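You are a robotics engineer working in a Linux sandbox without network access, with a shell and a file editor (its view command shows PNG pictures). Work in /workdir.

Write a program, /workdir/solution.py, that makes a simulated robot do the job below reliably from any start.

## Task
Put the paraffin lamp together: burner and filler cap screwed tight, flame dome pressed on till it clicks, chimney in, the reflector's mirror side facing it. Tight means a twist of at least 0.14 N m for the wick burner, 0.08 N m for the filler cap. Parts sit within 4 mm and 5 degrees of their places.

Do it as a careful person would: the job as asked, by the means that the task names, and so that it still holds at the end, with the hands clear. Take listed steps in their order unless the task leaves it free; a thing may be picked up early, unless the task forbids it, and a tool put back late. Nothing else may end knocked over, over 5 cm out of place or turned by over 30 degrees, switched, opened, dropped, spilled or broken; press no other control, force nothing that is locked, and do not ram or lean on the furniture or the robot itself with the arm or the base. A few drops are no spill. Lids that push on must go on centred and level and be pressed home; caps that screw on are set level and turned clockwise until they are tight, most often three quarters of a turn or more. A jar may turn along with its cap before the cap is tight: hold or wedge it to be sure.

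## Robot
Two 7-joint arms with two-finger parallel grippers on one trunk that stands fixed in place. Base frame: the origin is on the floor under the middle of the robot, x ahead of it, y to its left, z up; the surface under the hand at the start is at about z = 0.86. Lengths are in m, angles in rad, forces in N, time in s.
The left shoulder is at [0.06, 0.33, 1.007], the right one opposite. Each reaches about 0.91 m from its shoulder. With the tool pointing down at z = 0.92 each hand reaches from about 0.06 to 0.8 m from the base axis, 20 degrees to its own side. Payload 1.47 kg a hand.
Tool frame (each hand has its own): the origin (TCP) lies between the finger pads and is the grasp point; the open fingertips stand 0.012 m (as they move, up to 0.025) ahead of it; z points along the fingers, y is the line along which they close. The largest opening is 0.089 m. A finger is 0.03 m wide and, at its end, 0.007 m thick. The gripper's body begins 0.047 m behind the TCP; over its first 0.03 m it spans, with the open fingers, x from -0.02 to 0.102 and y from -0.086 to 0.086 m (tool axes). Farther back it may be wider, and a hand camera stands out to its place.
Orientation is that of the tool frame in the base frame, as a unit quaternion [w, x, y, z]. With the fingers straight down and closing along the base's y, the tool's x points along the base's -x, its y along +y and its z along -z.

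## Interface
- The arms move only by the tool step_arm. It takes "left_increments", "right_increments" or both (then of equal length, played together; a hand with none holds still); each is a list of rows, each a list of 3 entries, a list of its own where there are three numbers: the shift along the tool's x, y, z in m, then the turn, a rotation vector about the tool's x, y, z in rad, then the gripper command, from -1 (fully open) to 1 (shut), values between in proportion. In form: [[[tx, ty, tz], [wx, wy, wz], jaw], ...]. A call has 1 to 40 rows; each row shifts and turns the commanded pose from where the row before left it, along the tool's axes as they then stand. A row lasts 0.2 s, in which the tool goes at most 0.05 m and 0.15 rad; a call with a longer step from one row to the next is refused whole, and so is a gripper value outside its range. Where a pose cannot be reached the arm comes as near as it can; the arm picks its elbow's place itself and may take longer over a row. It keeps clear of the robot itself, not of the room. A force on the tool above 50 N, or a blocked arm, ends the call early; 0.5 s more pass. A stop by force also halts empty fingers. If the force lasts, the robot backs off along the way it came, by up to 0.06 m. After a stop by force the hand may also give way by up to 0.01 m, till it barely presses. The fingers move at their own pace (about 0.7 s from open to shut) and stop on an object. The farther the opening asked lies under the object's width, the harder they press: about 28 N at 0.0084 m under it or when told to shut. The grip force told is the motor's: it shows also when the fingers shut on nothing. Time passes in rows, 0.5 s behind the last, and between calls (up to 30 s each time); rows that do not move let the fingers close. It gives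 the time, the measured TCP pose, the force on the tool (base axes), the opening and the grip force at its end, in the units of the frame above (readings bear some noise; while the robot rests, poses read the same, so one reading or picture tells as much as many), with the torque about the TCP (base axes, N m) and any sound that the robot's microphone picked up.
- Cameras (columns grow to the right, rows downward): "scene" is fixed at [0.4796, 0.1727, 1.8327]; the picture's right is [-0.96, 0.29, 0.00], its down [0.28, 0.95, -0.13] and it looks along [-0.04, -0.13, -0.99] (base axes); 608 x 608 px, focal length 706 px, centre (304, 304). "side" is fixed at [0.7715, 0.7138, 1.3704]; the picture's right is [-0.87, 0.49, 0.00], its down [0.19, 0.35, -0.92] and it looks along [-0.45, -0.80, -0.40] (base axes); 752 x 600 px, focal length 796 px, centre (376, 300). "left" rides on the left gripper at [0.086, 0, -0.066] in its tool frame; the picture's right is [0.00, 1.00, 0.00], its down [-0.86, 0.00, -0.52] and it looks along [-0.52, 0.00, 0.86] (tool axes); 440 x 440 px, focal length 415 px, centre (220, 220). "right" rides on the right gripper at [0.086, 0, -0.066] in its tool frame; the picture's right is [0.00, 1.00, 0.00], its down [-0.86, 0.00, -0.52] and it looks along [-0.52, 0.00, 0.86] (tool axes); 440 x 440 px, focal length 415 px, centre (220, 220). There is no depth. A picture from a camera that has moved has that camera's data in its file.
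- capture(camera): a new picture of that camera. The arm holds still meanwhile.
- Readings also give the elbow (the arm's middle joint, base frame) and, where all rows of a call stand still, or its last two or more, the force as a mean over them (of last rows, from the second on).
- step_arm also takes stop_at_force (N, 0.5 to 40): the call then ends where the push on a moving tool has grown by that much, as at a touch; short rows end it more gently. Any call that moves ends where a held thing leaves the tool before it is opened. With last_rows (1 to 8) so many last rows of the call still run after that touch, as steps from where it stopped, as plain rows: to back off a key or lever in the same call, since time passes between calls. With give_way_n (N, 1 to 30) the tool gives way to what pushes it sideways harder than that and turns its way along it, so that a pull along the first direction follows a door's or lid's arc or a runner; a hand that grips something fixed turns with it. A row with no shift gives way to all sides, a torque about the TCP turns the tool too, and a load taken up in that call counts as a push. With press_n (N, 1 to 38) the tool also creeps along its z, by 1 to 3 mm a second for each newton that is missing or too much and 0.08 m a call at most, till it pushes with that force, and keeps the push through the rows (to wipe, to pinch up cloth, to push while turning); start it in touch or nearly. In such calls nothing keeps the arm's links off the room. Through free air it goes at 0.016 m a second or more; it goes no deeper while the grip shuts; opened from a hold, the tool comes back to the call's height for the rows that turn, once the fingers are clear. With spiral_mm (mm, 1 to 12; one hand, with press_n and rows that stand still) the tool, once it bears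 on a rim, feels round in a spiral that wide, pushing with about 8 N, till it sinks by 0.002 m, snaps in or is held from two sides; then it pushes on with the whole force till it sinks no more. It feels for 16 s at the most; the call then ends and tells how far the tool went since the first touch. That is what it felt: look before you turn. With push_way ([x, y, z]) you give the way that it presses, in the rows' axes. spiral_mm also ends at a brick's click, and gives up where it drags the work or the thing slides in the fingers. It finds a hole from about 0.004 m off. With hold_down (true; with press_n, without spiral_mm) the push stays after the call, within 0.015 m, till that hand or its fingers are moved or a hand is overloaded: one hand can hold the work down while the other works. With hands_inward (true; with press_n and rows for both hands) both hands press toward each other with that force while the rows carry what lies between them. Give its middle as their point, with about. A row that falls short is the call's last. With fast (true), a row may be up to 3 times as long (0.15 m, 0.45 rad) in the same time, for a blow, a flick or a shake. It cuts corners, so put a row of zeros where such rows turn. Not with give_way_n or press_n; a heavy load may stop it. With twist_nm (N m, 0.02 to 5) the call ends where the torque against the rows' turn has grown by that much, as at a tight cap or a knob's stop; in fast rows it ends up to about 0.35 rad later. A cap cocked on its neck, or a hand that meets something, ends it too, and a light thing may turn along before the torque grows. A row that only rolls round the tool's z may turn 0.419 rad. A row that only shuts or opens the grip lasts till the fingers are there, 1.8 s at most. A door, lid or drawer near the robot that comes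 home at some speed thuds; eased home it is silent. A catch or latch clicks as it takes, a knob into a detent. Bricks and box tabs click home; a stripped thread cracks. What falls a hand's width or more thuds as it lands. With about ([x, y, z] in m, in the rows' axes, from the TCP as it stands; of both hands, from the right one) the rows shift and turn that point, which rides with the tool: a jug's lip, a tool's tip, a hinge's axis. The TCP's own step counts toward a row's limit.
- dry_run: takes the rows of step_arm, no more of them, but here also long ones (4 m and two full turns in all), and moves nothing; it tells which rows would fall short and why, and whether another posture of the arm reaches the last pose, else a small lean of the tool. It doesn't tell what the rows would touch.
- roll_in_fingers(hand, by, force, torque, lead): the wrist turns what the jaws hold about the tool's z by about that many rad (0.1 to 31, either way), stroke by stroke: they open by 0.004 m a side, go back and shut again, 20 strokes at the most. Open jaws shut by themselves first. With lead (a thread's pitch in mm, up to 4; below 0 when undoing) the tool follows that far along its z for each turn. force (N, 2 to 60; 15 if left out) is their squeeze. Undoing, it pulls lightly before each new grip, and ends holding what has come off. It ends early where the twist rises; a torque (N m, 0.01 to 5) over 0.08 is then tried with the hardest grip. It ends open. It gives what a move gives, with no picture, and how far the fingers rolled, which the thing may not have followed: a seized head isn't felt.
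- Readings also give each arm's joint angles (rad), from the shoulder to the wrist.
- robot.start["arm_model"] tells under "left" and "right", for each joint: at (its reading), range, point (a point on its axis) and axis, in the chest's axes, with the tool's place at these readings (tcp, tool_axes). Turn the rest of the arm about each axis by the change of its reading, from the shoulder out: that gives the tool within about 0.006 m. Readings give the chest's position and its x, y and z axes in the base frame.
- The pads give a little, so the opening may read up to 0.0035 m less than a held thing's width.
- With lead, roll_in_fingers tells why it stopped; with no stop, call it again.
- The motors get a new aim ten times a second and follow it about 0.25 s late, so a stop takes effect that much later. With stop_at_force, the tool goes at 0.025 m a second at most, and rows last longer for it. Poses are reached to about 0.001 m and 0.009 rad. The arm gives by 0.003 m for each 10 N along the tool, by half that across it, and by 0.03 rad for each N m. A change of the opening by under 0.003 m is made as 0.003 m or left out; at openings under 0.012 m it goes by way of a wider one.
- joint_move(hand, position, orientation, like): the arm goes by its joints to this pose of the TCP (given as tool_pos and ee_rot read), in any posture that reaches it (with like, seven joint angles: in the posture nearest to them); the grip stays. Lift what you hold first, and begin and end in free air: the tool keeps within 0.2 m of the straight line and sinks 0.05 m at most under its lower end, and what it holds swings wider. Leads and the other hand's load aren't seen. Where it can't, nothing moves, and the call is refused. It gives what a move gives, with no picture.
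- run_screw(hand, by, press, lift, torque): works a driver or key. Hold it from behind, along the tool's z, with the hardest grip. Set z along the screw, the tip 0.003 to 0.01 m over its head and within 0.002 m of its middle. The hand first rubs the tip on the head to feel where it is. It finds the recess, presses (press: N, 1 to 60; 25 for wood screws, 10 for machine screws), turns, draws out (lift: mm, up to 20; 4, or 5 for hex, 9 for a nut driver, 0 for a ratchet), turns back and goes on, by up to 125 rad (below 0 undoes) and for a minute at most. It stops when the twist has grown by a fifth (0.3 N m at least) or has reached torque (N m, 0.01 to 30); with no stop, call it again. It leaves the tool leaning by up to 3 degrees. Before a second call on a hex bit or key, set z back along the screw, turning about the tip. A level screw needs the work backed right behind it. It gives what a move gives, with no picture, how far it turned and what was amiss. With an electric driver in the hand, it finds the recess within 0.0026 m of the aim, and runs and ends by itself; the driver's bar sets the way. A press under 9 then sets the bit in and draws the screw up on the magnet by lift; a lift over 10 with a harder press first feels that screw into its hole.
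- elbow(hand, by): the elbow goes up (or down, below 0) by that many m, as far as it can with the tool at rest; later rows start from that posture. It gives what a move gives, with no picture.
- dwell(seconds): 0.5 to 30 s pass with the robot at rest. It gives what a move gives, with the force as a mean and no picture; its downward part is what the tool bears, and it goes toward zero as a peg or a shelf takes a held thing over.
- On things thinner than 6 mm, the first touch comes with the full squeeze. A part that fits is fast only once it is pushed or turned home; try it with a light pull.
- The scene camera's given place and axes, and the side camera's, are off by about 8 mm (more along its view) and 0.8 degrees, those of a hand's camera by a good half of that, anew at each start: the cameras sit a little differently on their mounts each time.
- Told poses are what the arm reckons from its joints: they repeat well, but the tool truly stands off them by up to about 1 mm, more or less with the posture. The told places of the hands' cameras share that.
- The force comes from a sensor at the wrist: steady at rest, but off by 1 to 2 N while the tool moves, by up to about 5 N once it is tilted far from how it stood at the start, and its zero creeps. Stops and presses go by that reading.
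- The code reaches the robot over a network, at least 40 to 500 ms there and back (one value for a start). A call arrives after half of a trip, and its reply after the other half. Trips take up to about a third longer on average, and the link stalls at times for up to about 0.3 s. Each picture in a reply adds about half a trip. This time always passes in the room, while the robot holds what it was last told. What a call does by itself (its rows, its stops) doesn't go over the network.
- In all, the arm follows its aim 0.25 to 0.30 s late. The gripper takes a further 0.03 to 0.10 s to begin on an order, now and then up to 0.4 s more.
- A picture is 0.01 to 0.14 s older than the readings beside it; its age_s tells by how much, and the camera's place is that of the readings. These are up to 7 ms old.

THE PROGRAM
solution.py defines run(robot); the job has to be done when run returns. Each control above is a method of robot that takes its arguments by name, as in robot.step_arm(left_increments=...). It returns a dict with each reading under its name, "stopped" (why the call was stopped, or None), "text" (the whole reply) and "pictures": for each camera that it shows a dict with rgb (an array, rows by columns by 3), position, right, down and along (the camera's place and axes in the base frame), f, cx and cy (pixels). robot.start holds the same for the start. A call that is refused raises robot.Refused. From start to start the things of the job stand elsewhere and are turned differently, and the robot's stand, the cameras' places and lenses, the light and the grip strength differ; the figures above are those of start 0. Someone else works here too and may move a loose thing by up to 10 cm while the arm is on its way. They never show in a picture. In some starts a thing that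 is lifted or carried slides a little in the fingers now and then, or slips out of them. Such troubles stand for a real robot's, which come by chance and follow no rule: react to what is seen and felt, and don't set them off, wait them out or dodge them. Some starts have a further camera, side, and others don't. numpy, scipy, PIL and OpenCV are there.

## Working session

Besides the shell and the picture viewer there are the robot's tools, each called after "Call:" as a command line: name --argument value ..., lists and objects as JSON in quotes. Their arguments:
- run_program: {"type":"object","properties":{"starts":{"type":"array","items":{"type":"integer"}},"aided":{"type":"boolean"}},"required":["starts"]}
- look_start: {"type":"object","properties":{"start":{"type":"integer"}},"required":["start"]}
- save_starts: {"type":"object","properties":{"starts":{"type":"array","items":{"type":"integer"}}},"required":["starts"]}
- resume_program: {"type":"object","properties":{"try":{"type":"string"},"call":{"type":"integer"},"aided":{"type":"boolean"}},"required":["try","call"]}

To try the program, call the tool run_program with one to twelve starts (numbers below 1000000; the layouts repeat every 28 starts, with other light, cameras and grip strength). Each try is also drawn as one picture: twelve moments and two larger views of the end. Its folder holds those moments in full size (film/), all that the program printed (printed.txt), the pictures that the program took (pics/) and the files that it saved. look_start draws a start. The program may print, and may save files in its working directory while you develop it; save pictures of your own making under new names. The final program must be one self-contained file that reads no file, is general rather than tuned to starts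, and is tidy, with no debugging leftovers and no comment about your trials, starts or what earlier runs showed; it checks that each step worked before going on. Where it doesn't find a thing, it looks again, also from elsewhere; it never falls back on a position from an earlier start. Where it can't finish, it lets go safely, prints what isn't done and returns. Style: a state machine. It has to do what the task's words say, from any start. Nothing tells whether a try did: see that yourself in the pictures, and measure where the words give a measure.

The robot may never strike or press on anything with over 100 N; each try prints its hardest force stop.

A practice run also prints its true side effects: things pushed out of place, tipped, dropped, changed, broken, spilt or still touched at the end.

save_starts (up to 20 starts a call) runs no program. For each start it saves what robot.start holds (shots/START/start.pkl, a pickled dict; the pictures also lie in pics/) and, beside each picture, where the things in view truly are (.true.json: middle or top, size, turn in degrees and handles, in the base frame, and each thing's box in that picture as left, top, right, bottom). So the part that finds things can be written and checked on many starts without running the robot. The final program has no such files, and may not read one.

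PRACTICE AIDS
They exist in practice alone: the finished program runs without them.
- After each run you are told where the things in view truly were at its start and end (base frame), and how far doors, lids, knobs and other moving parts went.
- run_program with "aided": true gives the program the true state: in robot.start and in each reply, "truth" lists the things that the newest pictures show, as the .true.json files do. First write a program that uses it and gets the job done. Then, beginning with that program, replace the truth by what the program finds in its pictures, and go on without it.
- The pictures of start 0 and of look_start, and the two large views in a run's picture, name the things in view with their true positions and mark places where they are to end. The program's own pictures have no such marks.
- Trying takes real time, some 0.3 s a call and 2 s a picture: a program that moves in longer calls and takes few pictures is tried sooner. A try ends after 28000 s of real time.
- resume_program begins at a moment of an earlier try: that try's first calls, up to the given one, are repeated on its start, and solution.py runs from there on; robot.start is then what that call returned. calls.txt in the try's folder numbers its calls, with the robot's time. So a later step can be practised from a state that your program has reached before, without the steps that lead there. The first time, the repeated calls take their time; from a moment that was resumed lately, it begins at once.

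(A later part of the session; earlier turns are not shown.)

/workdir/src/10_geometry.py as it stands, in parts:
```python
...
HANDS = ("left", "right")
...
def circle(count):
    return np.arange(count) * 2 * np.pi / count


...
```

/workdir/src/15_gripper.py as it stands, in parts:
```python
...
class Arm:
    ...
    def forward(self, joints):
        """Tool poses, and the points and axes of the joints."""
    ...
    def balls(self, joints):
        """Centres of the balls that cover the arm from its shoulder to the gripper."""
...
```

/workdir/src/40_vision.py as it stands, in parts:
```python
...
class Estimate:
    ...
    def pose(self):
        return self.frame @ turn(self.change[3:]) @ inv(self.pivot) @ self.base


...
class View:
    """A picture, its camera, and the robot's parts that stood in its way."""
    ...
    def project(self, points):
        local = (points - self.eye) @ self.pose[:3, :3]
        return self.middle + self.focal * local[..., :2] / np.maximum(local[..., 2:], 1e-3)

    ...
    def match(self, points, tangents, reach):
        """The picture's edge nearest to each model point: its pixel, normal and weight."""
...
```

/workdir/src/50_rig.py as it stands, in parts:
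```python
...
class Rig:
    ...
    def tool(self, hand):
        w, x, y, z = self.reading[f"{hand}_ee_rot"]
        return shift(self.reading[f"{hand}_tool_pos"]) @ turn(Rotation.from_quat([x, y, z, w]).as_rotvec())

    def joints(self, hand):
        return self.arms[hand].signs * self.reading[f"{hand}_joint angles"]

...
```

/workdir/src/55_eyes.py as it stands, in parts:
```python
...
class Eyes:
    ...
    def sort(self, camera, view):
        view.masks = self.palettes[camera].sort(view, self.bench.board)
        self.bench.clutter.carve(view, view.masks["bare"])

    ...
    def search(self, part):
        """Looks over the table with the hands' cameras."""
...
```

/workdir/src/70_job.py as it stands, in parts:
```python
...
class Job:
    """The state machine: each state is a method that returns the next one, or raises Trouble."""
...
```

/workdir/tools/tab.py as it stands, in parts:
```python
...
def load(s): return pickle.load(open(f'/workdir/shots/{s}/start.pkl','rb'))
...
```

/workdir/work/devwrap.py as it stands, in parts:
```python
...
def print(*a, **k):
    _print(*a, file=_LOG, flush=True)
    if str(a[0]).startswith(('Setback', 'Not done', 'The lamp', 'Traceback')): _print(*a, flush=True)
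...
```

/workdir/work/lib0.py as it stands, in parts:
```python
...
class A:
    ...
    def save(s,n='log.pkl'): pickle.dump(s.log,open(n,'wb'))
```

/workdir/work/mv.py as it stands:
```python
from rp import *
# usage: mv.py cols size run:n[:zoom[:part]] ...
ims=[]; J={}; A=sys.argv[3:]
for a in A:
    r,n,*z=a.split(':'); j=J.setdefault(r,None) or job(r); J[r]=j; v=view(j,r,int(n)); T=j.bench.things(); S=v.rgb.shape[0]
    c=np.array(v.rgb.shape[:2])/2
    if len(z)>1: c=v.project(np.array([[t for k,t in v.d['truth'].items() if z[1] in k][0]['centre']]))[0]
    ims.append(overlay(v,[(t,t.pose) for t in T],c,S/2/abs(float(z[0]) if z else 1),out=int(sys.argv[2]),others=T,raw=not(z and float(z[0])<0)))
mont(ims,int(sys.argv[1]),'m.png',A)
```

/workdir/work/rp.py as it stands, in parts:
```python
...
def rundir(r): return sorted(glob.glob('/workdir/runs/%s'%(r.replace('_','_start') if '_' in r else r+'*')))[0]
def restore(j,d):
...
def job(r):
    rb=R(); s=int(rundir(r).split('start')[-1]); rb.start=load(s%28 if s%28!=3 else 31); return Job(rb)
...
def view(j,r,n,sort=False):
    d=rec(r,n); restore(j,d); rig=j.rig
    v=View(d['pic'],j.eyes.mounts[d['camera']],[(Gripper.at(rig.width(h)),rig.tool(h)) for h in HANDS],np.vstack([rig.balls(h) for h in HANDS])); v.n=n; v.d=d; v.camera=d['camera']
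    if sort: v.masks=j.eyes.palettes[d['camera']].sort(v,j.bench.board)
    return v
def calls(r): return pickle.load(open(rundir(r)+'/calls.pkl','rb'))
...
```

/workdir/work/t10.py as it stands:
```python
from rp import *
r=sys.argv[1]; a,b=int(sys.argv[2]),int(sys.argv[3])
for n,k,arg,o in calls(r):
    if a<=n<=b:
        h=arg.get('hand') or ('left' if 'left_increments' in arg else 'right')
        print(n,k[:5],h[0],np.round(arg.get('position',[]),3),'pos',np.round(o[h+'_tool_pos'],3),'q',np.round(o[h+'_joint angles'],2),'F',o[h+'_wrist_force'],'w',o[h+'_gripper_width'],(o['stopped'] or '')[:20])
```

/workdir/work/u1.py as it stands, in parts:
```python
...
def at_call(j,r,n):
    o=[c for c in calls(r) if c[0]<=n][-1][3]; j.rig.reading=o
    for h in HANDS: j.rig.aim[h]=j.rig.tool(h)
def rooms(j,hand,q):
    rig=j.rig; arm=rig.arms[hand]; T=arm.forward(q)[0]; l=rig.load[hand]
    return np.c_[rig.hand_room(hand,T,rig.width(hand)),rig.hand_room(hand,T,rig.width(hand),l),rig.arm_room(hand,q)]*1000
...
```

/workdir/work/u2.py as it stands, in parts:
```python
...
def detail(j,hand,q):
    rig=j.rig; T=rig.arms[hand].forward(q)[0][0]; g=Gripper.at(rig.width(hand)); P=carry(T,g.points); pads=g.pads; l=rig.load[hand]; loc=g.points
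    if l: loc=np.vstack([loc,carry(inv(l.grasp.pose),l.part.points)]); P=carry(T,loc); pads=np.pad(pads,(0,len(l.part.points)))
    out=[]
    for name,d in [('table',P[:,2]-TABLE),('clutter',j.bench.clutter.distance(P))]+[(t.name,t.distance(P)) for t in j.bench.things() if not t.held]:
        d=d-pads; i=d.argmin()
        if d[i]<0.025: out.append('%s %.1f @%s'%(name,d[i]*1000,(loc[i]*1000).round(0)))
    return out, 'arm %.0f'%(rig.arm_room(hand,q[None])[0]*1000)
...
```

```bash
cd /workdir/work; export OMP_NUM_THREADS=1; python mv.py 4 400 022_116:428:-1 022_116:432:-1 022_116:436:-1 022_116:441:-1 022_122:378:-1 022_122:382:-1 022_122:386:-1 022_122:391:-1 && python t10.py 022_116 420 430 && python t10.py 022_122 369 380; python t10.py 022_123 262 300
```

```text
421 step_ l [] pos [0.644 0.186 1.034] q [-0.18  0.39  0.19  1.52  0.74  1.32 -1.83] F [-0.9, -0.2, -0.6] w 0.0275 
422 step_ l [] pos [0.645 0.143 0.99 ] q [-0.12  0.43  0.22  1.59  0.76  1.18 -1.85] F [-0.6, -0.1, -0.7] w 0.0275 
423 step_ l [] pos [0.645 0.144 0.991] q [-0.12  0.43  0.22  1.59  0.76  1.18 -1.84] F [-0.7, -0.2, -0.4] w 0.0134 
424 step_ l [] pos [0.645 0.144 1.036] q [-0.13  0.39  0.22  1.52  0.74  1.25 -1.77] F [-0.6, -0.2, -1.2] w 0.0064 
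425 joint l [0.638 0.092 1.078] pos [0.638 0.093 1.078] q [-0.06  0.38  0.25  1.44  0.72  1.26 -1.63] F [-1.1, -0.4, -1.3] w 0.0061 
426 joint l [ 0.607 -0.012  1.09 ] pos [ 0.607 -0.011  1.09 ] q [ 0.16  0.35  0.22  1.47  0.73  1.14 -1.48] F [-0.8, -0.1, -1.1] w 0.0061 
427 dwell r [] pos [ 0.171 -0.523  1.258] q [-1.01 -0.55 -0.02  1.65 -0.01  2.1   0.02] F [-0.7, 0.0, 0.3] w 0.089 
429 joint r [ 0.435 -0.4    1.214] pos [ 0.436 -0.4    1.213] q [-0.83 -0.41  0.44  1.72  0.22  1.64  1.27] F [-0.7, 0.2, 0.6] w 0.089 
430 joint r [ 0.527 -0.103  1.158] pos [ 0.527 -0.102  1.158] q [-0.68 -0.26  0.92  1.78  0.46  1.18  2.5 ] F [-0.6, 0.3, 0.6] w 0.089 
370 step_ r [] pos [0.597 0.113 1.055] q [ 0.79  0.42 -0.06  1.42 -0.28  0.85  0.62] F [-0.3, -0.3, 0.5] w 0.0521 
371 step_ r [] pos [0.627 0.12  1.003] q [ 0.77  0.55 -0.06  1.38 -0.28  0.77  0.62] F [-0.6, -0.2, 0.9] w 0.0521 
372 step_ r [] pos [0.626 0.12  1.002] q [ 0.77  0.55 -0.06  1.38 -0.28  0.76  0.62] F [-0.7, -0.6, 0.5] w 0.0375 
373 step_ r [] pos [0.626 0.12  1.048] q [ 0.76  0.53 -0.05  1.27 -0.26  0.88  0.58] F [-0.4, -0.2, -0.7] w 0.0361 
374 joint r [0.605 0.117 1.117] pos [0.605 0.117 1.115] q [ 0.77  0.42 -0.03  1.27 -0.26  0.95  0.54] F [-0.4, -0.3, -0.5] w 0.0361 
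375 joint r [ 0.591 -0.022  1.144] pos [ 0.59  -0.021  1.145] q [ 0.51  0.05  0.    1.7   0.07  0.83 -0.04] F [-0.5, 2.0, 2.7] w 0.0361 
376 joint r [ 0.597 -0.025  1.133] pos [ 0.593 -0.018  1.145] q [ 0.51  0.07  0.01  1.66  0.05  0.86 -0.02] F [-4.6, 5.7, 13.8] w 0.0361 
377 dwell r [] pos [ 0.593 -0.019  1.145] q [ 0.51  0.07  0.01  1.66  0.04  0.86 -0.02] F [-3.9, 5.8, 13.3] w 0.0361 
379 joint l [0.433 0.413 1.214] pos [0.432 0.413 1.214] q [-0.43 -0.37  0.02  1.76  0.3   1.61  1.  ] F [-0.2, -0.7, 0.4] w 0.0888 
380 joint l [0.536 0.129 1.171] pos [0.536 0.129 1.17 ] q [ 0.11 -0.18  0.07  1.86  0.63  1.13  1.97] F [-0.5, -0.9, 0.4] w 0.0888 
263 joint l [0.465 0.409 1.196] pos [0.465 0.41  1.197] q [-0.16 -0.08 -0.1   1.45  0.11  1.83  0.65] F [-0.2, 0.5, -0.4] w 0.0888 
264 joint l [0.171 0.524 1.258] pos [0.171 0.523 1.258] q [-1.01 -0.55 -0.02  1.65 -0.01  2.1   0.02] F [-0.1, 0.7, -0.4] w 0.0888 
265 dwell r [] pos [ 0.171 -0.523  1.258] q [-1.   -0.55 -0.02  1.65 -0.01  2.1   0.02] F [-0.2, 0.4, -0.3] w 0.0888 
267 step_ l [] pos [0.171 0.523 1.258] q [-1.01 -0.55 -0.02  1.65 -0.01  2.1   0.02] F [-0.4, 0.6, -0.6] w 0.0468 
268 joint l [0.377 0.509 1.197] pos [0.377 0.508 1.197] q [-0.4  -0.26  0.22  1.73 -0.52  1.82  0.7 ] F [-0.1, 1.5, 0.1] w 0.0468 
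269 joint l [0.55  0.212 1.133] pos [0.55  0.213 1.132] q [ 0.12  0.04  0.55  1.82 -1.03  1.54  1.38] F [-0.3, 0.7, 0.3] w 0.0468 
270 joint l [ 0.292 -0.201  0.921] pos [ 0.327 -0.182  0.934] q [ 0.75  0.35  0.7   2.05 -1.51  1.16  2.14] F [0.3, 0.4, -0.6] w 0.0468 stopped (right hand)
271 joint l [0.55  0.234 1.14 ] pos [0.55  0.236 1.14 ] q [ 0.29  0.01  0.32  1.8  -0.98  1.55  1.31] F [-0.4, 0.7, -0.3] w 0.0468 
272 joint l [0.369 0.517 1.199] pos [0.369 0.519 1.198] q [-0.38 -0.27  0.15  1.72 -0.49  1.82  0.65] F [-0.6, 0.8, 0.0] w 0.0468 
273 joint l [0.171 0.524 1.258] pos [0.172 0.524 1.258] q [-1.01 -0.55 -0.02  1.65 -0.01  2.1   0.02] F [-0.1, 0.8, -0.7] w 0.0468 
274 dwell r [] pos [ 0.172 -0.523  1.258] q [-1.   -0.55 -0.02  1.65 -0.01  2.1   0.02] F [-0.1, 0.2, -0.5] w 0.0888 
276 joint l [0.376 0.509 1.196] pos [0.375 0.509 1.196] q [-0.42 -0.26  0.23  1.74 -0.52  1.82  0.7 ] F [-0.5, 0.5, 0.3] w 0.0468 
277 joint l [0.55  0.213 1.132] pos [0.548 0.212 1.132] q [ 0.11  0.03  0.56  1.82 -1.03  1.55  1.39] F [-0.7, 0.9, 0.8] w 0.0468 
278 joint l [ 0.292 -0.201  0.921] pos [ 0.33  -0.177  0.928] q [ 0.74  0.37  0.71  2.05 -1.51  1.2   2.17] F [0.5, 0.6, -1.0] w 0.0468 stopped (right hand)
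279 joint l [0.547 0.238 1.134] pos [0.546 0.24  1.136] q [ 0.27  0.02  0.34  1.8  -0.98  1.57  1.32] F [-1.0, 0.8, -0.1] w 0.0468 
280 joint l [0.367 0.516 1.197] pos [0.369 0.515 1.196] q [-0.38 -0.26  0.17  1.72 -0.49  1.84  0.66] F [-0.3, 0.8, 0.0] w 0.0468 
281 joint l [0.171 0.524 1.258] pos [0.172 0.523 1.258] q [-1.01 -0.55 -0.02  1.65 -0.01  2.1   0.02] F [-0.3, 0.4, -0.6] w 0.0468 
282 dwell r [] pos [ 0.172 -0.523  1.258] q [-1.   -0.55 -0.02  1.65 -0.01  2.1   0.03] F [-0.4, 0.4, -0.3] w 0.0888 
284 joint l [0.446 0.475 1.175] pos [0.447 0.475 1.174] q [-0.28 -0.18  0.3   1.79 -0.68  1.69  0.89] F [-0.5, 0.7, -0.3] w 0.0468 
285 joint l [ 0.511 -0.029  1.053] pos [ 0.512 -0.029  1.052] q [ 0.43  0.19  0.63  1.93 -1.35  1.28  1.76] F [-0.5, 0.4, -0.7] w 0.0468 
286 joint l [ 0.292 -0.201  0.921] pos [ 0.292 -0.201  0.92 ] q [ 0.78  0.38  0.73  2.06 -1.57  1.17  2.25] F [-0.5, 0.2, -0.8] w 0.0468 
287 dwell r [] pos [ 0.172 -0.523  1.258] q [-1.   -0.55 -0.02  1.65 -0.01  2.1   0.03] F [-0.1, 0.2, -0.6] w 0.0888 
289 step_ l [] pos [ 0.293 -0.201  0.921] q [ 0.78  0.38  0.73  2.06 -1.57  1.16  2.24] F [-0.5, 0.7, -0.8] w 0.0468 
290 step_ l [] pos [ 0.342 -0.212  0.891] q [ 0.76  0.5   0.65  1.98 -1.68  1.12  2.26] F [-0.6, 0.1, -0.7] w 0.0468 
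291 step_ l [] pos [ 0.342 -0.212  0.891] q [ 0.76  0.49  0.65  1.99 -1.69  1.11  2.26] F [-0.7, 0.5, -0.4] w 0.0328 
292 step_ l [] pos [ 0.343 -0.212  0.919] q [ 0.74  0.44  0.67  1.99 -1.64  1.09  2.2 ] F [-1.0, 0.5, -1.1] w 0.0328 
293 joint l [ 0.344 -0.207  0.918] pos [ 0.344 -0.207  0.918] q [ 0.78  0.42  0.63  1.98 -1.58  1.08  2.04] F [-1.0, 0.5, -0.7] w 0.0328 
294 joint l [ 0.411 -0.188  0.963] pos [ 0.41  -0.189  0.963] q [ 0.83  0.4   0.48  1.91 -1.59  1.16  2.15] F [-0.7, 0.1, -0.9] w 0.0328 
295 joint l [ 0.379 -0.157  0.931] pos [ 0.379 -0.157  0.931] q [ 1.05  0.32  0.21  1.92 -1.11  1.02  0.3 ] F [-0.8, 0.3, -0.8] w 0.0328 
296 joint l [ 0.343 -0.16   0.937] pos [ 0.343 -0.16   0.937] q [ 1.27  0.23 -0.08  1.94 -0.63  0.87 -1.55] F [-0.9, 0.4, -0.7] w 0.0328 
297 step_ l [] pos [ 0.343 -0.16   0.932] q [ 1.27  0.24 -0.08  1.95 -0.64  0.86 -1.54] F [-0.9, 0.5, -1.3] w 0.0328 
298 step_ l [] pos [ 0.344 -0.16   0.892] q [ 1.26  0.3  -0.08  1.98 -0.68  0.78 -1.48] F [-0.5, 0.7, -0.6] w 0.0328 stopped in row 16 (l
299 step_ l [] pos [ 0.345 -0.159  0.892] q [ 1.26  0.3  -0.08  1.98 -0.68  0.78 -1.48] F [-0.9, 0.6, -0.8] w 0.04 
300 step_ l [] pos [ 0.314 -0.16   0.944] q [ 1.29  0.19 -0.04  1.96 -0.64  0.92 -1.51] F [-1.1, -0.1, -0.9] w 0.04 
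```

View /workdir/work/m.png

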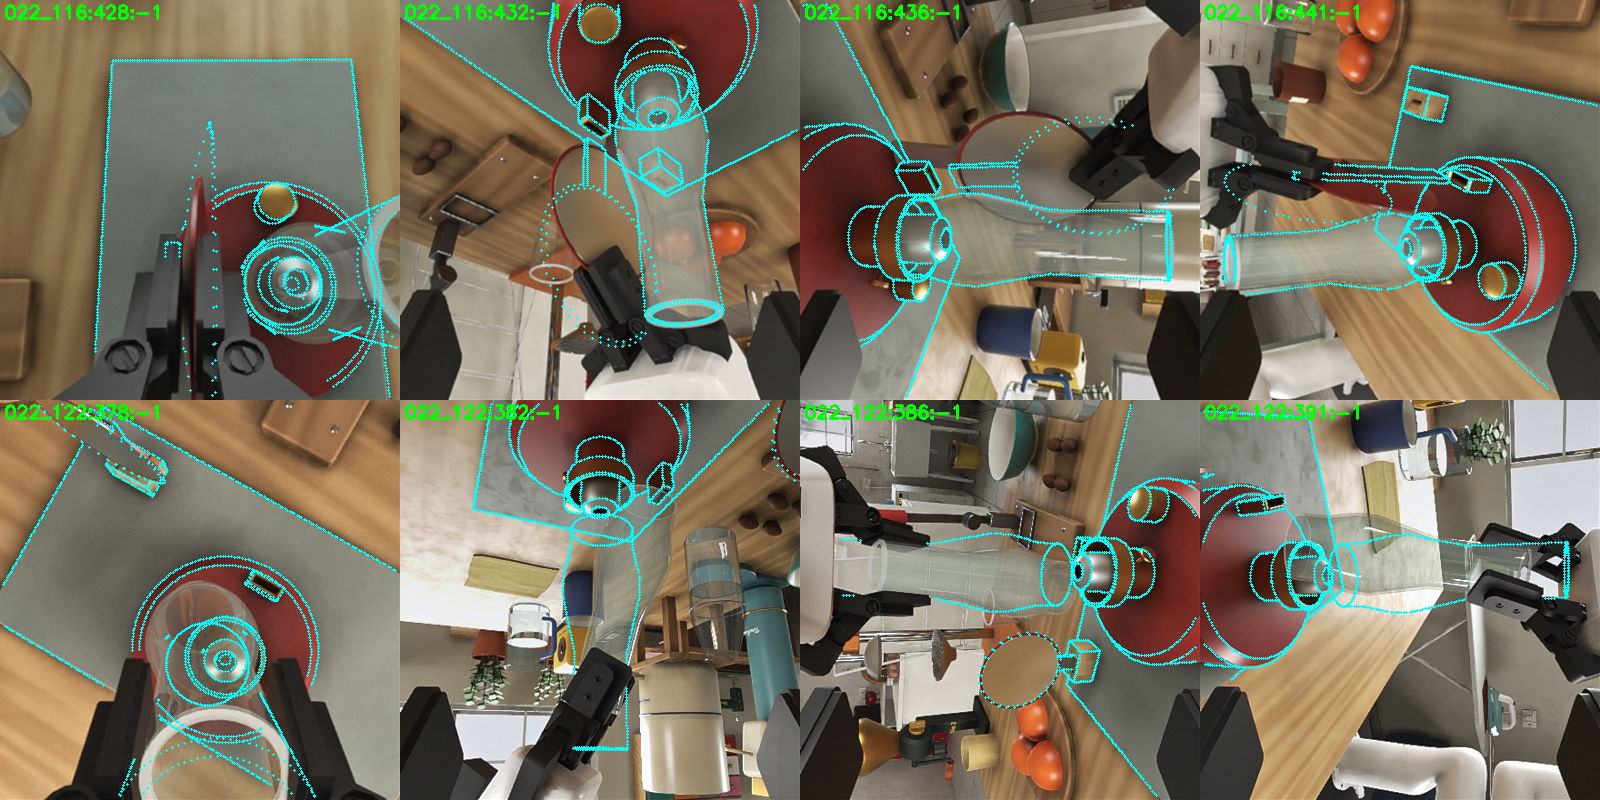

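```bash
cd /workdir/work; export OMP_NUM_THREADS=1; cat > u4.py <<'EOF'
import glob,re,numpy as np,pickle,os
for f in sorted(glob.glob('/workdir/runs/*/log.txt')):
    L=open(f).read().split('\n'); run=f.split('/')[-2]; state=''; first=None; test=False
    for l in L:
        m=re.match(r'\s*[\d.]+ ([A-Z_]+) (.*) #(\d+)',l)
        if m:
            state,part,n=m.groups()
            if state=='PICK': first=None; test=False
        if 'TEST' in l: test=True
        m=re.search(r'hold (\w+) ([\d.]+) part in tool \[(.*?)\] \[(.*?)\]',l)
        if m:
            p=np.array(m[3].split(),float); z=np.array(m[4].split(),float); w=float(m[2])
            if first is None: first=(p,z,w)
            else:
                s0=-first[0]@first[1]; d=(p+s0*z)-(first[0]+s0*first[1]); a=np.degrees(np.arccos(min(1,z@first[1]/np.linalg.norm(z)/np.linalg.norm(first[1]))))
                if np.linalg.norm(d)>5 or a>5: print(run,part,'slide',d.round(1),'angle %.1f'%a,'dw %.1f'%((w-first[2])*1000))
                first=(p,z,w)
        if 'slipped out' in l and not test: print(run,part,'OUT in',state,n)
EOF
python u4.py
```

```text
017_start18 wick burner OUT in CARRY 107
017_start18 reflector slide [ 1.  -0.9 13.5] angle 0.2 dw 0.0
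017_start18 reflector slide [ 1.3 -0.6 10.2] angle 0.7 dw 0.0
017_start18 reflector slide [ 2.7 -0.7  7.8] angle 0.1 dw 0.0
017_start22 wick burner OUT in CARRY 98
017_start27 reflector slide [-20.2  -4.6  83.1] angle 14.9 dw -12.8
017_start9 chimney OUT in PICK 365
017_start9 reflector slide [-4.5  0.2  4.4] angle 0.1 dw 0.0
019_start52 reflector slide [-18.8  -0.7  17. ] angle 0.4 dw 0.0
019_start54 reflector slide [ 0.7 -0.6  5.8] angle 1.6 dw 0.0
019_start61 flame dome slide [ 0.5  1.1 -6.3] angle 1.2 dw -0.5
019_start61 chimney OUT in PICK 433
019_start61 reflector OUT in CARRY 532
020_start105 chimney OUT in PICK 2574
020_start106 chimney slide [-6.2 -1.7  3.6] angle 3.6 dw -1.6
022_start122 chimney slide [-7.5 -1.7 24.5] angle 14.9 dw -1.9
```

```bash
cd /workdir/work; export OMP_NUM_THREADS=1; cat > u5.py <<'EOF'
from u2 import *
r='022_123'; j=job(r); restore(j,pickle.load(open(rundir(r)+'/state0266.pkl','rb'))); j.bench.wary=False
for n in (269,270,278,286,291,292,293):
    at_call(j,r,n); rig=j.rig; o=rig.reading
    print(n,'elbow',o['left_elbow'],'z',rig.tool('left')[:3,2].round(2),'x',rig.tool('left')[:3,0].round(2),detail(j,'left',rig.joints('left')),o['stopped'],'R',o['right_tool_pos'],o['right_wrist_force'], o['left_wrist_torque'])
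    print(rig.balls('left').T.round(3))
for c in calls(r):
    if c[0] in (270,278,292): print(c[2])
print(rig.posts)
EOF
python u5.py; sed -n 268,272p ../runs/022_start123/calls.txt | cut -c1-400; python t10.py 022_118 166 169;  python t10.py 022_125 97 100; ls ../runs/022_start123/film
```

```text
269 elbow [0.1111, 0.2959, 1.2981] z [ 0.44  0.74 -0.52] x [0.64 0.15 0.75] ([], 'arm 95') None R [0.1712, -0.5232, 1.258] [-0.1, 0.3, -0.3] [-0.01, 0.04, -0.04]
[[0.063 0.067 0.07  0.111 0.183 0.236 0.284 0.333 0.386 0.412 0.439 0.456 0.474]
 [0.33  0.329 0.329 0.296 0.241 0.199 0.16  0.121 0.079 0.052 0.026 0.055 0.084]
 [1.104 1.202 1.3   1.298 1.353 1.334 1.316 1.298 1.279 1.272 1.264 1.243 1.222]
 [0.075 0.075 0.085 0.09  0.07  0.06  0.055 0.055 0.07  0.055 0.046 0.044 0.044]]
270 elbow [0.1381, 0.2118, 1.2689] z [ 0.85 -0.12 -0.51] x [ 0.49 -0.12  0.86] (['flame dome 20.5 @[-16.  30.  23.]'], 'arm 17') stopped (right hand): the arm was blocked; the commanded pose is now the measured one R [0.1718, -0.5228, 1.258] [0.0, 0.3, -0.3] [0.02, -0.02, 0.01]
[[ 0.084  0.108  0.133  0.137  0.156  0.153  0.151  0.149  0.147  0.128  0.109  0.143  0.177]
 [ 0.308  0.285  0.262  0.212  0.108  0.055  0.007 -0.042 -0.094 -0.122 -0.151 -0.156 -0.161]
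 [ 1.099  1.191  1.282  1.269  1.276  1.23   1.186  1.143  1.097  1.08   1.063  1.042  1.022]
 [ 0.075  0.075  0.085  0.09   0.07   0.06   0.055  0.055  0.07   0.055  0.046  0.044  0.044]]
278 elbow [0.1431, 0.2089, 1.266] z [ 0.86 -0.1  -0.5 ] x [ 0.49 -0.1   0.86] (['flame dome 14.2 @[-16.  30.  23.]'], 'arm 18') stopped (right hand): the arm was blocked; the commanded pose is now the measured one R [0.1721, -0.5227, 1.2582] [0.1, 0.4, -0.3] [0.01, -0.03, 0.0]
[[ 0.086  0.112  0.138  0.142  0.16   0.157  0.154  0.151  0.147  0.129  0.111  0.145  0.18 ]
 [ 0.307  0.283  0.259  0.209  0.105  0.053  0.005 -0.044 -0.095 -0.124 -0.152 -0.156 -0.16 ]
 [ 1.098  1.189  1.28   1.266  1.272  1.225  1.182  1.138  1.091  1.074  1.056  1.036  1.016]
 [ 0.075  0.075  0.085  0.09   0.07   0.06   0.055  0.055  0.07   0.055  0.046  0.044  0.044]]
286 elbow [0.1393, 0.202, 1.2639] z [ 0.84 -0.2  -0.5 ] x [ 0.49 -0.1   0.87] ([], 'arm 9') None R [0.1718, -0.5229, 1.2582] [-0.1, 0.3, -0.5] [0.01, -0.06, 0.04]
[[ 0.086  0.112  0.138  0.138  0.15   0.142  0.135  0.128  0.121  0.099  0.077  0.111  0.145]
 [ 0.304  0.278  0.253  0.202  0.097  0.046 -0.001 -0.048 -0.099 -0.125 -0.15  -0.158 -0.166]
 [ 1.097  1.188  1.278  1.264  1.268  1.22   1.176  1.131  1.084  1.066  1.048  1.028  1.008]
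 [ 0.075  0.075  0.085  0.09   0.07   0.06   0.055  0.055  0.07   0.055  0.046  0.044  0.044]]
291 elbow [0.165, 0.1858, 1.2448] z [ 0.84 -0.2  -0.5 ] x [ 0.49 -0.1   0.87] (['table 4.5 @[-16. -24.  24.]', 'flame dome -0.3 @[-5. 16. 24.]'], 'arm 33') None R [0.1722, -0.5227, 1.2582] [-0.2, 0.1, -0.5] [0.0, -0.05, 0.03]
[[ 0.093  0.127  0.16   0.165  0.188  0.183  0.179  0.175  0.171  0.149  0.127  0.161  0.194]
 [ 0.298  0.266  0.234  0.186  0.082  0.033 -0.013 -0.06  -0.109 -0.134 -0.16  -0.168 -0.176]
 [ 1.093  1.179  1.265  1.245  1.245  1.195  1.15   1.104  1.055  1.036  1.018  0.998  0.978]
 [ 0.075  0.075  0.085  0.09   0.07   0.06   0.055  0.055  0.07   0.055  0.046  0.044  0.044]]
292 elbow [0.1561, 0.198, 1.2562] z [ 0.84 -0.2  -0.5 ] x [ 0.49 -0.1   0.87] (['flame dome 4.0 @[-16.  16.  24.]'], 'arm 25') None R [0.1722, -0.5227, 1.2582] [-0.2, 0.3, -0.4] [-0.01, -0.12, 0.02]
[[ 0.09   0.121  0.151  0.156  0.179  0.177  0.175  0.173  0.171  0.149  0.128  0.162  0.195]
 [ 0.302  0.275  0.247  0.198  0.094  0.042 -0.006 -0.054 -0.106 -0.133 -0.159 -0.168 -0.176]
 [ 1.095  1.184  1.273  1.255  1.26   1.213  1.17   1.126  1.079  1.062  1.045  1.025  1.005]
 [ 0.075  0.075  0.085  0.09   0.07   0.06   0.055  0.055  0.07   0.055  0.046  0.044  0.044]]
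293 elbow [0.151, 0.1969, 1.2571] z [ 0.84 -0.18 -0.52] x [ 0.48 -0.24  0.85] (['flame dome 1.3 @[-16.  24.  24.]'], 'arm 23') None R [0.1722, -0.5228, 1.2582] [-0.1, 0.3, -0.3] [-0.01, -0.09, 0.01]
[[ 0.088  0.117  0.145  0.151  0.175  0.174  0.174  0.173  0.172  0.152  0.131  0.164  0.198]
 [ 0.302  0.275  0.247  0.198  0.094  0.042 -0.006 -0.054 -0.106 -0.134 -0.162 -0.169 -0.176]
 [ 1.096  1.185  1.274  1.257  1.263  1.217  1.173  1.13   1.083  1.067  1.05   1.03   1.009]
 [ 0.075  0.075  0.085  0.09   0.07   0.06   0.055  0.055  0.07   0.055  0.046  0.044  0.044]]
{'hand': 'left', 'position': [0.29233140466080787, -0.20086152552797404, 0.9206054184662749], 'orientation': [0.06479933546279062, 0.8611328430046398, -0.0925767498893763, 0.4956619999578815], 'like': [0.7739063759497444, 0.3812069916993973, 0.7374611054302704, 2.064015598222953, -1.5720599627756127, 1.1612952840341109, 2.2471297770494587]}
{'hand': 'left', 'position': [0.29233140466080787, -0.20086152552797404, 0.9206054184662749], 'orientation': [0.06479933546279062, 0.8611328430046398, -0.0925767498893763, 0.4956619999578815], 'like': [0.7739063759497444, 0.3812069916993973, 0.7374611054302704, 2.064015598222953, -1.5720599627756127, 1.1612952840341109, 2.2471297770494587]}
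{'left_increments': [[[0.00973866912898258, 0.00022306632687757455, -0.005627705128232269], [-2.181794070203928e-17, 1.7893181004251518e-17, 1.8398592226298615e-17], 1.0], [[0.009738669128982358, 0.00022306632687757455, -0.00562770512823231], [-2.181794070203928e-17, 1.7893181004251518e-17, 2.5337486130205844e-17], 1.0], [[0.009738669128982358, 0.0002230663268775468, -0.005627705128232255], [4.2033285620083665e-18, 1.7893181004251518e-17, 7.75720771337799e-18], 1.0], [[0.009738669128982358, 0.0002230663268775468, -0.0056277051282322965], [-8.806680383422145e-18, 1.7893181004251518e-17, 9.258887532295013e-18], 1.0]]}
[(array([-0.03,  0.  ]), 0.06, 2.0), (array([0.0598, 0.3301]), 0.09, 1.08), (array([ 0.0598, -0.3299]), 0.09, 1.08)]
268 644.6 s joint_move
269 647.1 s joint_move
270 649.1 s joint_move
271 651.2 s joint_move
272 653.0 s joint_move
166 step_ r [] pos [ 0.484 -0.179  0.904] q [ 0.14  0.02  0.2   2.22 -0.01  0.92 -0.36] F [0.4, 0.1, -0.3] w 0.0409 
167 step_ r [] pos [ 0.484 -0.179  0.904] q [ 0.14  0.01  0.2   2.22 -0.01  0.92 -0.36] F [0.6, 0.2, -0.2] w 0.0 
168 step_ r [] pos [ 0.484 -0.179  0.904] q [ 0.14  0.01  0.2   2.22 -0.01  0.92 -0.36] F [0.5, 0.1, -0.2] w 0.04 
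169 step_ r [] pos [ 0.484 -0.179  0.964] q [ 0.14 -0.06  0.2   2.11  0.01  1.09 -0.37] F [0.4, 0.1, -0.7] w 0.04 
97 step_ l [] pos [ 0.464 -0.12   0.918] q [ 0.84  0.5  -0.01  1.5   0.    1.15  0.28] F [-0.6, 0.2, 0.1] w 0.0719 
98 step_ l [] pos [ 0.464 -0.12   0.919] q [ 0.84  0.5  -0.01  1.5   0.    1.15  0.28] F [-0.6, 0.2, -0.1] w 0.0 
99 step_ l [] pos [ 0.464 -0.12   0.919] q [ 0.84  0.5  -0.01  1.5   0.    1.15  0.28] F [-0.6, 0.1, 0.1] w 0.0719 
100 step_ l [] pos [ 0.464 -0.119  0.979] q [ 0.84  0.47 -0.    1.38  0.    1.3   0.28] F [-0.5, 0.0, 0.0] w 0.0719 
00_0s.png
01_30s.png
02_73s.png
03_133s.png
04_213s.png
05_301s.png
06_402s.png
07_554s.png
08_687s.png
09_825s.png
10_944s.png
11_1061s.png
```

```bash
cd /workdir/work; export OMP_NUM_THREADS=1; cat > u6.py <<'EOF'
from u2 import *
r='022_123'; j=job(r); restore(j,pickle.load(open(rundir(r)+'/state0266.pkl','rb'))); j.bench.wary=False; rig=j.rig; arm=rig.arms['left']
at_call(j,r,286); g=rig.joints('left')
for n in (269,285):
    at_call(j,r,n); L=np.linspace(rig.joints('left'),g,21); print(rooms(j,'left',L).T.round(0)); print(arm.forward(L)[0][::2,:3,3].T.round(2))
    print([detail(j,'left',x) for x in L[10::2]])
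# all joint moves: length, duration, stopped
rows=[]
for d in sorted(glob.glob('/workdir/runs/0[12]*/calls.pkl')):
    C=pickle.load(open(d,'rb'))
    for (n0,k0,a0,o0),(n,k,a,o) in zip(C,C[1:]):
        if k=='joint_move':
            h=a['hand']; dq=np.array(a['like'])-o0[h+'_joint angles']; rows.append((norm(np.array(a['position'])-o0[h+'_tool_pos']),np.abs(dq).max(),o['time_s']-o0['time_s'],bool(o['stopped']),d.split('/')[-2],n,str(o['stopped'])[:60]))
print(len(rows))
for x in rows:
    if x[3]: print(x)
rows.sort(key=lambda x:-x[0]/max(x[1],.3))
for x in rows[:15]: print(np.round(x[:3],2),x[3:6])
EOF
python u6.py; grep -l "did not get through" ../runs/*/log.txt
```

```text
[[ 45.  46.  46.  45.  47.  45.  45.  46.  45.  46.  37.  35.  36.  45.  45.  46.  45.  45.  30.  23.  35.]
 [ 45.  46.  46.  45.  47.  45.  45.  46.  45.  46.  37.  35.  36.  45.  45.  46.  45.  45.  30.  23.  35.]
 [ 95.  92.  87.  79.  74. 129. 124. 121. 119. 118. 118. 118.  73.  79.  86.  67.  49.  34.  21.  13.   9.]]
[[ 0.55  0.55  0.55  0.54  0.52  0.5   0.47  0.43  0.39  0.34  0.29]
 [ 0.21  0.17  0.12  0.07  0.03 -0.02 -0.06 -0.1  -0.14 -0.17 -0.2 ]
 [ 1.13  1.11  1.1   1.08  1.06  1.03  1.01  0.99  0.97  0.94  0.92]]
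[([], 'arm 118'), ([], 'arm 73'), ([], 'arm 86'), ([], 'arm 49'), ([], 'arm 21'), ([], 'arm 9')]
[[ 46.  45.  45.  46.  46.  45.  45.  45.  45.  46.  46.  45.  46.  45.  45.  39.  33.  26.  24.  31.  35.]
 [ 46.  45.  45.  46.  46.  45.  45.  45.  45.  46.  46.  45.  46.  45.  45.  39.  33.  26.  24.  31.  35.]
 [120. 120.  94.  71.  73.  75.  78.  81.  85.  81.  71.  62.  52.  44.  36.  29.  22.  17.  13.  10.   9.]]
[[ 0.51  0.5   0.48  0.46  0.44  0.42  0.39  0.37  0.35  0.32  0.29]
 [-0.03 -0.05 -0.07 -0.09 -0.11 -0.13 -0.15 -0.16 -0.18 -0.19 -0.2 ]
 [ 1.05  1.04  1.03  1.01  1.    0.99  0.97  0.96  0.95  0.93  0.92]]
[([], 'arm 71'), ([], 'arm 52'), ([], 'arm 36'), ([], 'arm 22'), (['flame dome 23.7 @[-16.  24.  23.]'], 'arm 13'), ([], 'arm 9')]
12729
(np.float64(0.3398463425660803), np.float64(1.3496238144796593), 2.5, True, '017_start18', 108, 'stopped (right hand): the held thing left the tool; the comm')
(np.float64(0.0642372055628611), np.float64(0.4043543395322826), 1.5, True, '017_start22', 99, 'stopped (right hand): the held thing left the tool; the comm')
(np.float64(0.05963308645013279), np.float64(0.16169305949817714), 3.3999999999998636, True, '019_start61', 533, 'stopped (left hand): the held thing left the tool; the comma')
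(np.float64(0.098717925236896), np.float64(0.10894642143428807), 1.5, True, '020_start104', 1581, 'stopped (left hand): the held thing left the tool; the comma')
(np.float64(0.11536706221107244), np.float64(0.7123761670165181), 1.2000000000000455, True, '020_start107', 716, 'stopped (left hand): the held thing left the tool; the comma')
(np.float64(0.531720283393629), np.float64(0.8651297770494588), 2.0, True, '022_start123', 270, 'stopped (right hand): the arm was blocked; the commanded pos')
(np.float64(0.5297681742828663), np.float64(0.8611297770494588), 2.0, True, '022_start123', 278, 'stopped (right hand): the arm was blocked; the commanded pos')
[0.46 0.35 2.7 ] (False, '022_start116', 109)
[0.36 0.26 2.3 ] (False, '015_start8', 357)
[0.45 0.43 2.1 ] (False, '017_start18', 587)
[0.45 0.43 2.1 ] (False, '017_start18', 552)
[0.41 0.4  1.5 ] (False, '019_start54', 1031)
[0.31 0.29 3.4 ] (False, '015_start11', 292)
[0.35 0.35 2.4 ] (False, '015_start11', 262)
[0.3 0.3 3.4] (False, '015_start9', 564)
[0.38 0.38 3.4 ] (False, '015_start8', 484)
[0.29 0.28 1.5 ] (False, '015_start9', 619)
[0.39 0.4  1.3 ] (False, '020_start102', 760)
[0.29 0.29 4.  ] (False, '017_start22', 369)
[0.39 0.4  1.3 ] (False, '020_start102', 709)
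[0.39 0.41 1.3 ] (False, '020_start102', 686)
[0.3  0.31 1.4 ] (False, '020_start102', 503)
../runs/020_start101/log.txt
../runs/022_start123/log.txt
```

View /workdir/start0/pics/000_side.png

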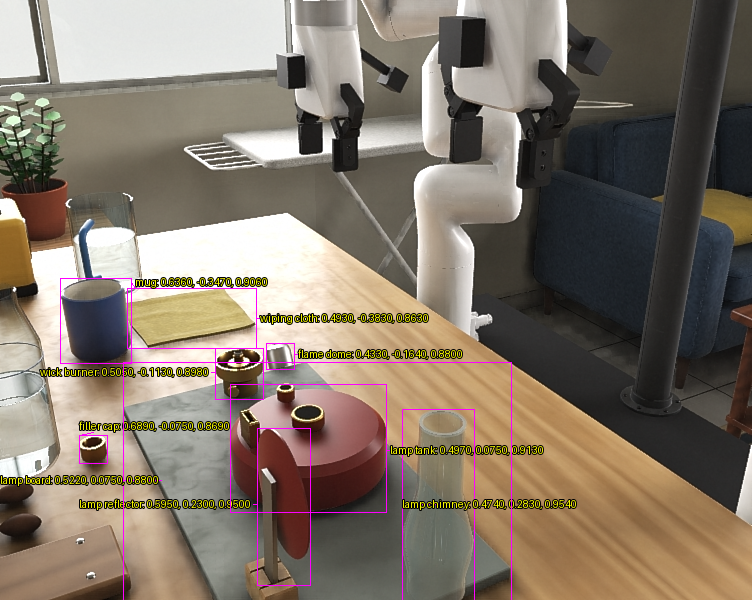

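```bash
cd /workdir/work; export OMP_NUM_THREADS=1; cat > u7.py <<'EOF'
from u2 import *
from PIL import Image
r='022_123'; j=job(r); ims=[]
def draw(v,rig):
    im=v.rgb.copy()
    for h in HANDS:
        arm=rig.arms[h]; _,P,A=arm.forward(rig.joints(h)); P,A=P[0],A[0]
        extra=np.array([np.r_[P[1]+0.075*A[1]+s*(P[2]-P[1]),0.07] for s in (0,0.33)])
        for B,col in ((rig.balls(h),(0,255,0)),(extra,(255,0,0))):
            for b in B:
                z=(b[:3]-v.eye)@v.pose[:3,2]
                if z>b[3]*1.5: cv2.circle(im,tuple(int(x) for x in v.project(b[None,:3])[0]),int(v.focal*b[3]/z),col,1)
    return cv2.resize(im,(int(im.shape[1]*600/im.shape[0]),600))
for n in (5,7):
    v=view(j,r,n); ims.append(draw(v,j.rig))
s=load(0); rb=R(); rb.start=s; j=Job(rb); v=View(s['pictures']['side'],j.eyes.mounts['scene']); ims.append(draw(v,j.rig))
Image.fromarray(np.hstack(ims)).save('m.png')
EOF
python u7.py
```

```text
Traceback (most recent call last):
  File "/workdir/work/u7.py", line 15, in <module>
    v=view(j,r,n); ims.append(draw(v,j.rig))
  File "/workdir/work/rp.py", line 22, in view
    d=rec(r,n); restore(j,d); rig=j.rig
  File "/workdir/work/rp.py", line 20, in rec
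    def rec(r,n): return pickle.load(open(rundir(r)+'/views/%04d.pkl'%n,'rb'))
                                     ~~~~^^^^^^^^^^^^^^^^^^^^^^^^^^^^^^^^^^^^
FileNotFoundError: [Errno 2] No such file or directory: '/workdir/runs/022_start123/views/0005.pkl'
```

```bash
cd /workdir/work; export OMP_NUM_THREADS=1; ls ../runs/022_start123/views | head -3; sed -i "s/r='022_123'/r='022_115'/" u7.py; python u7.py
```

```text
0006.pkl
0007.pkl
0008.pkl
```

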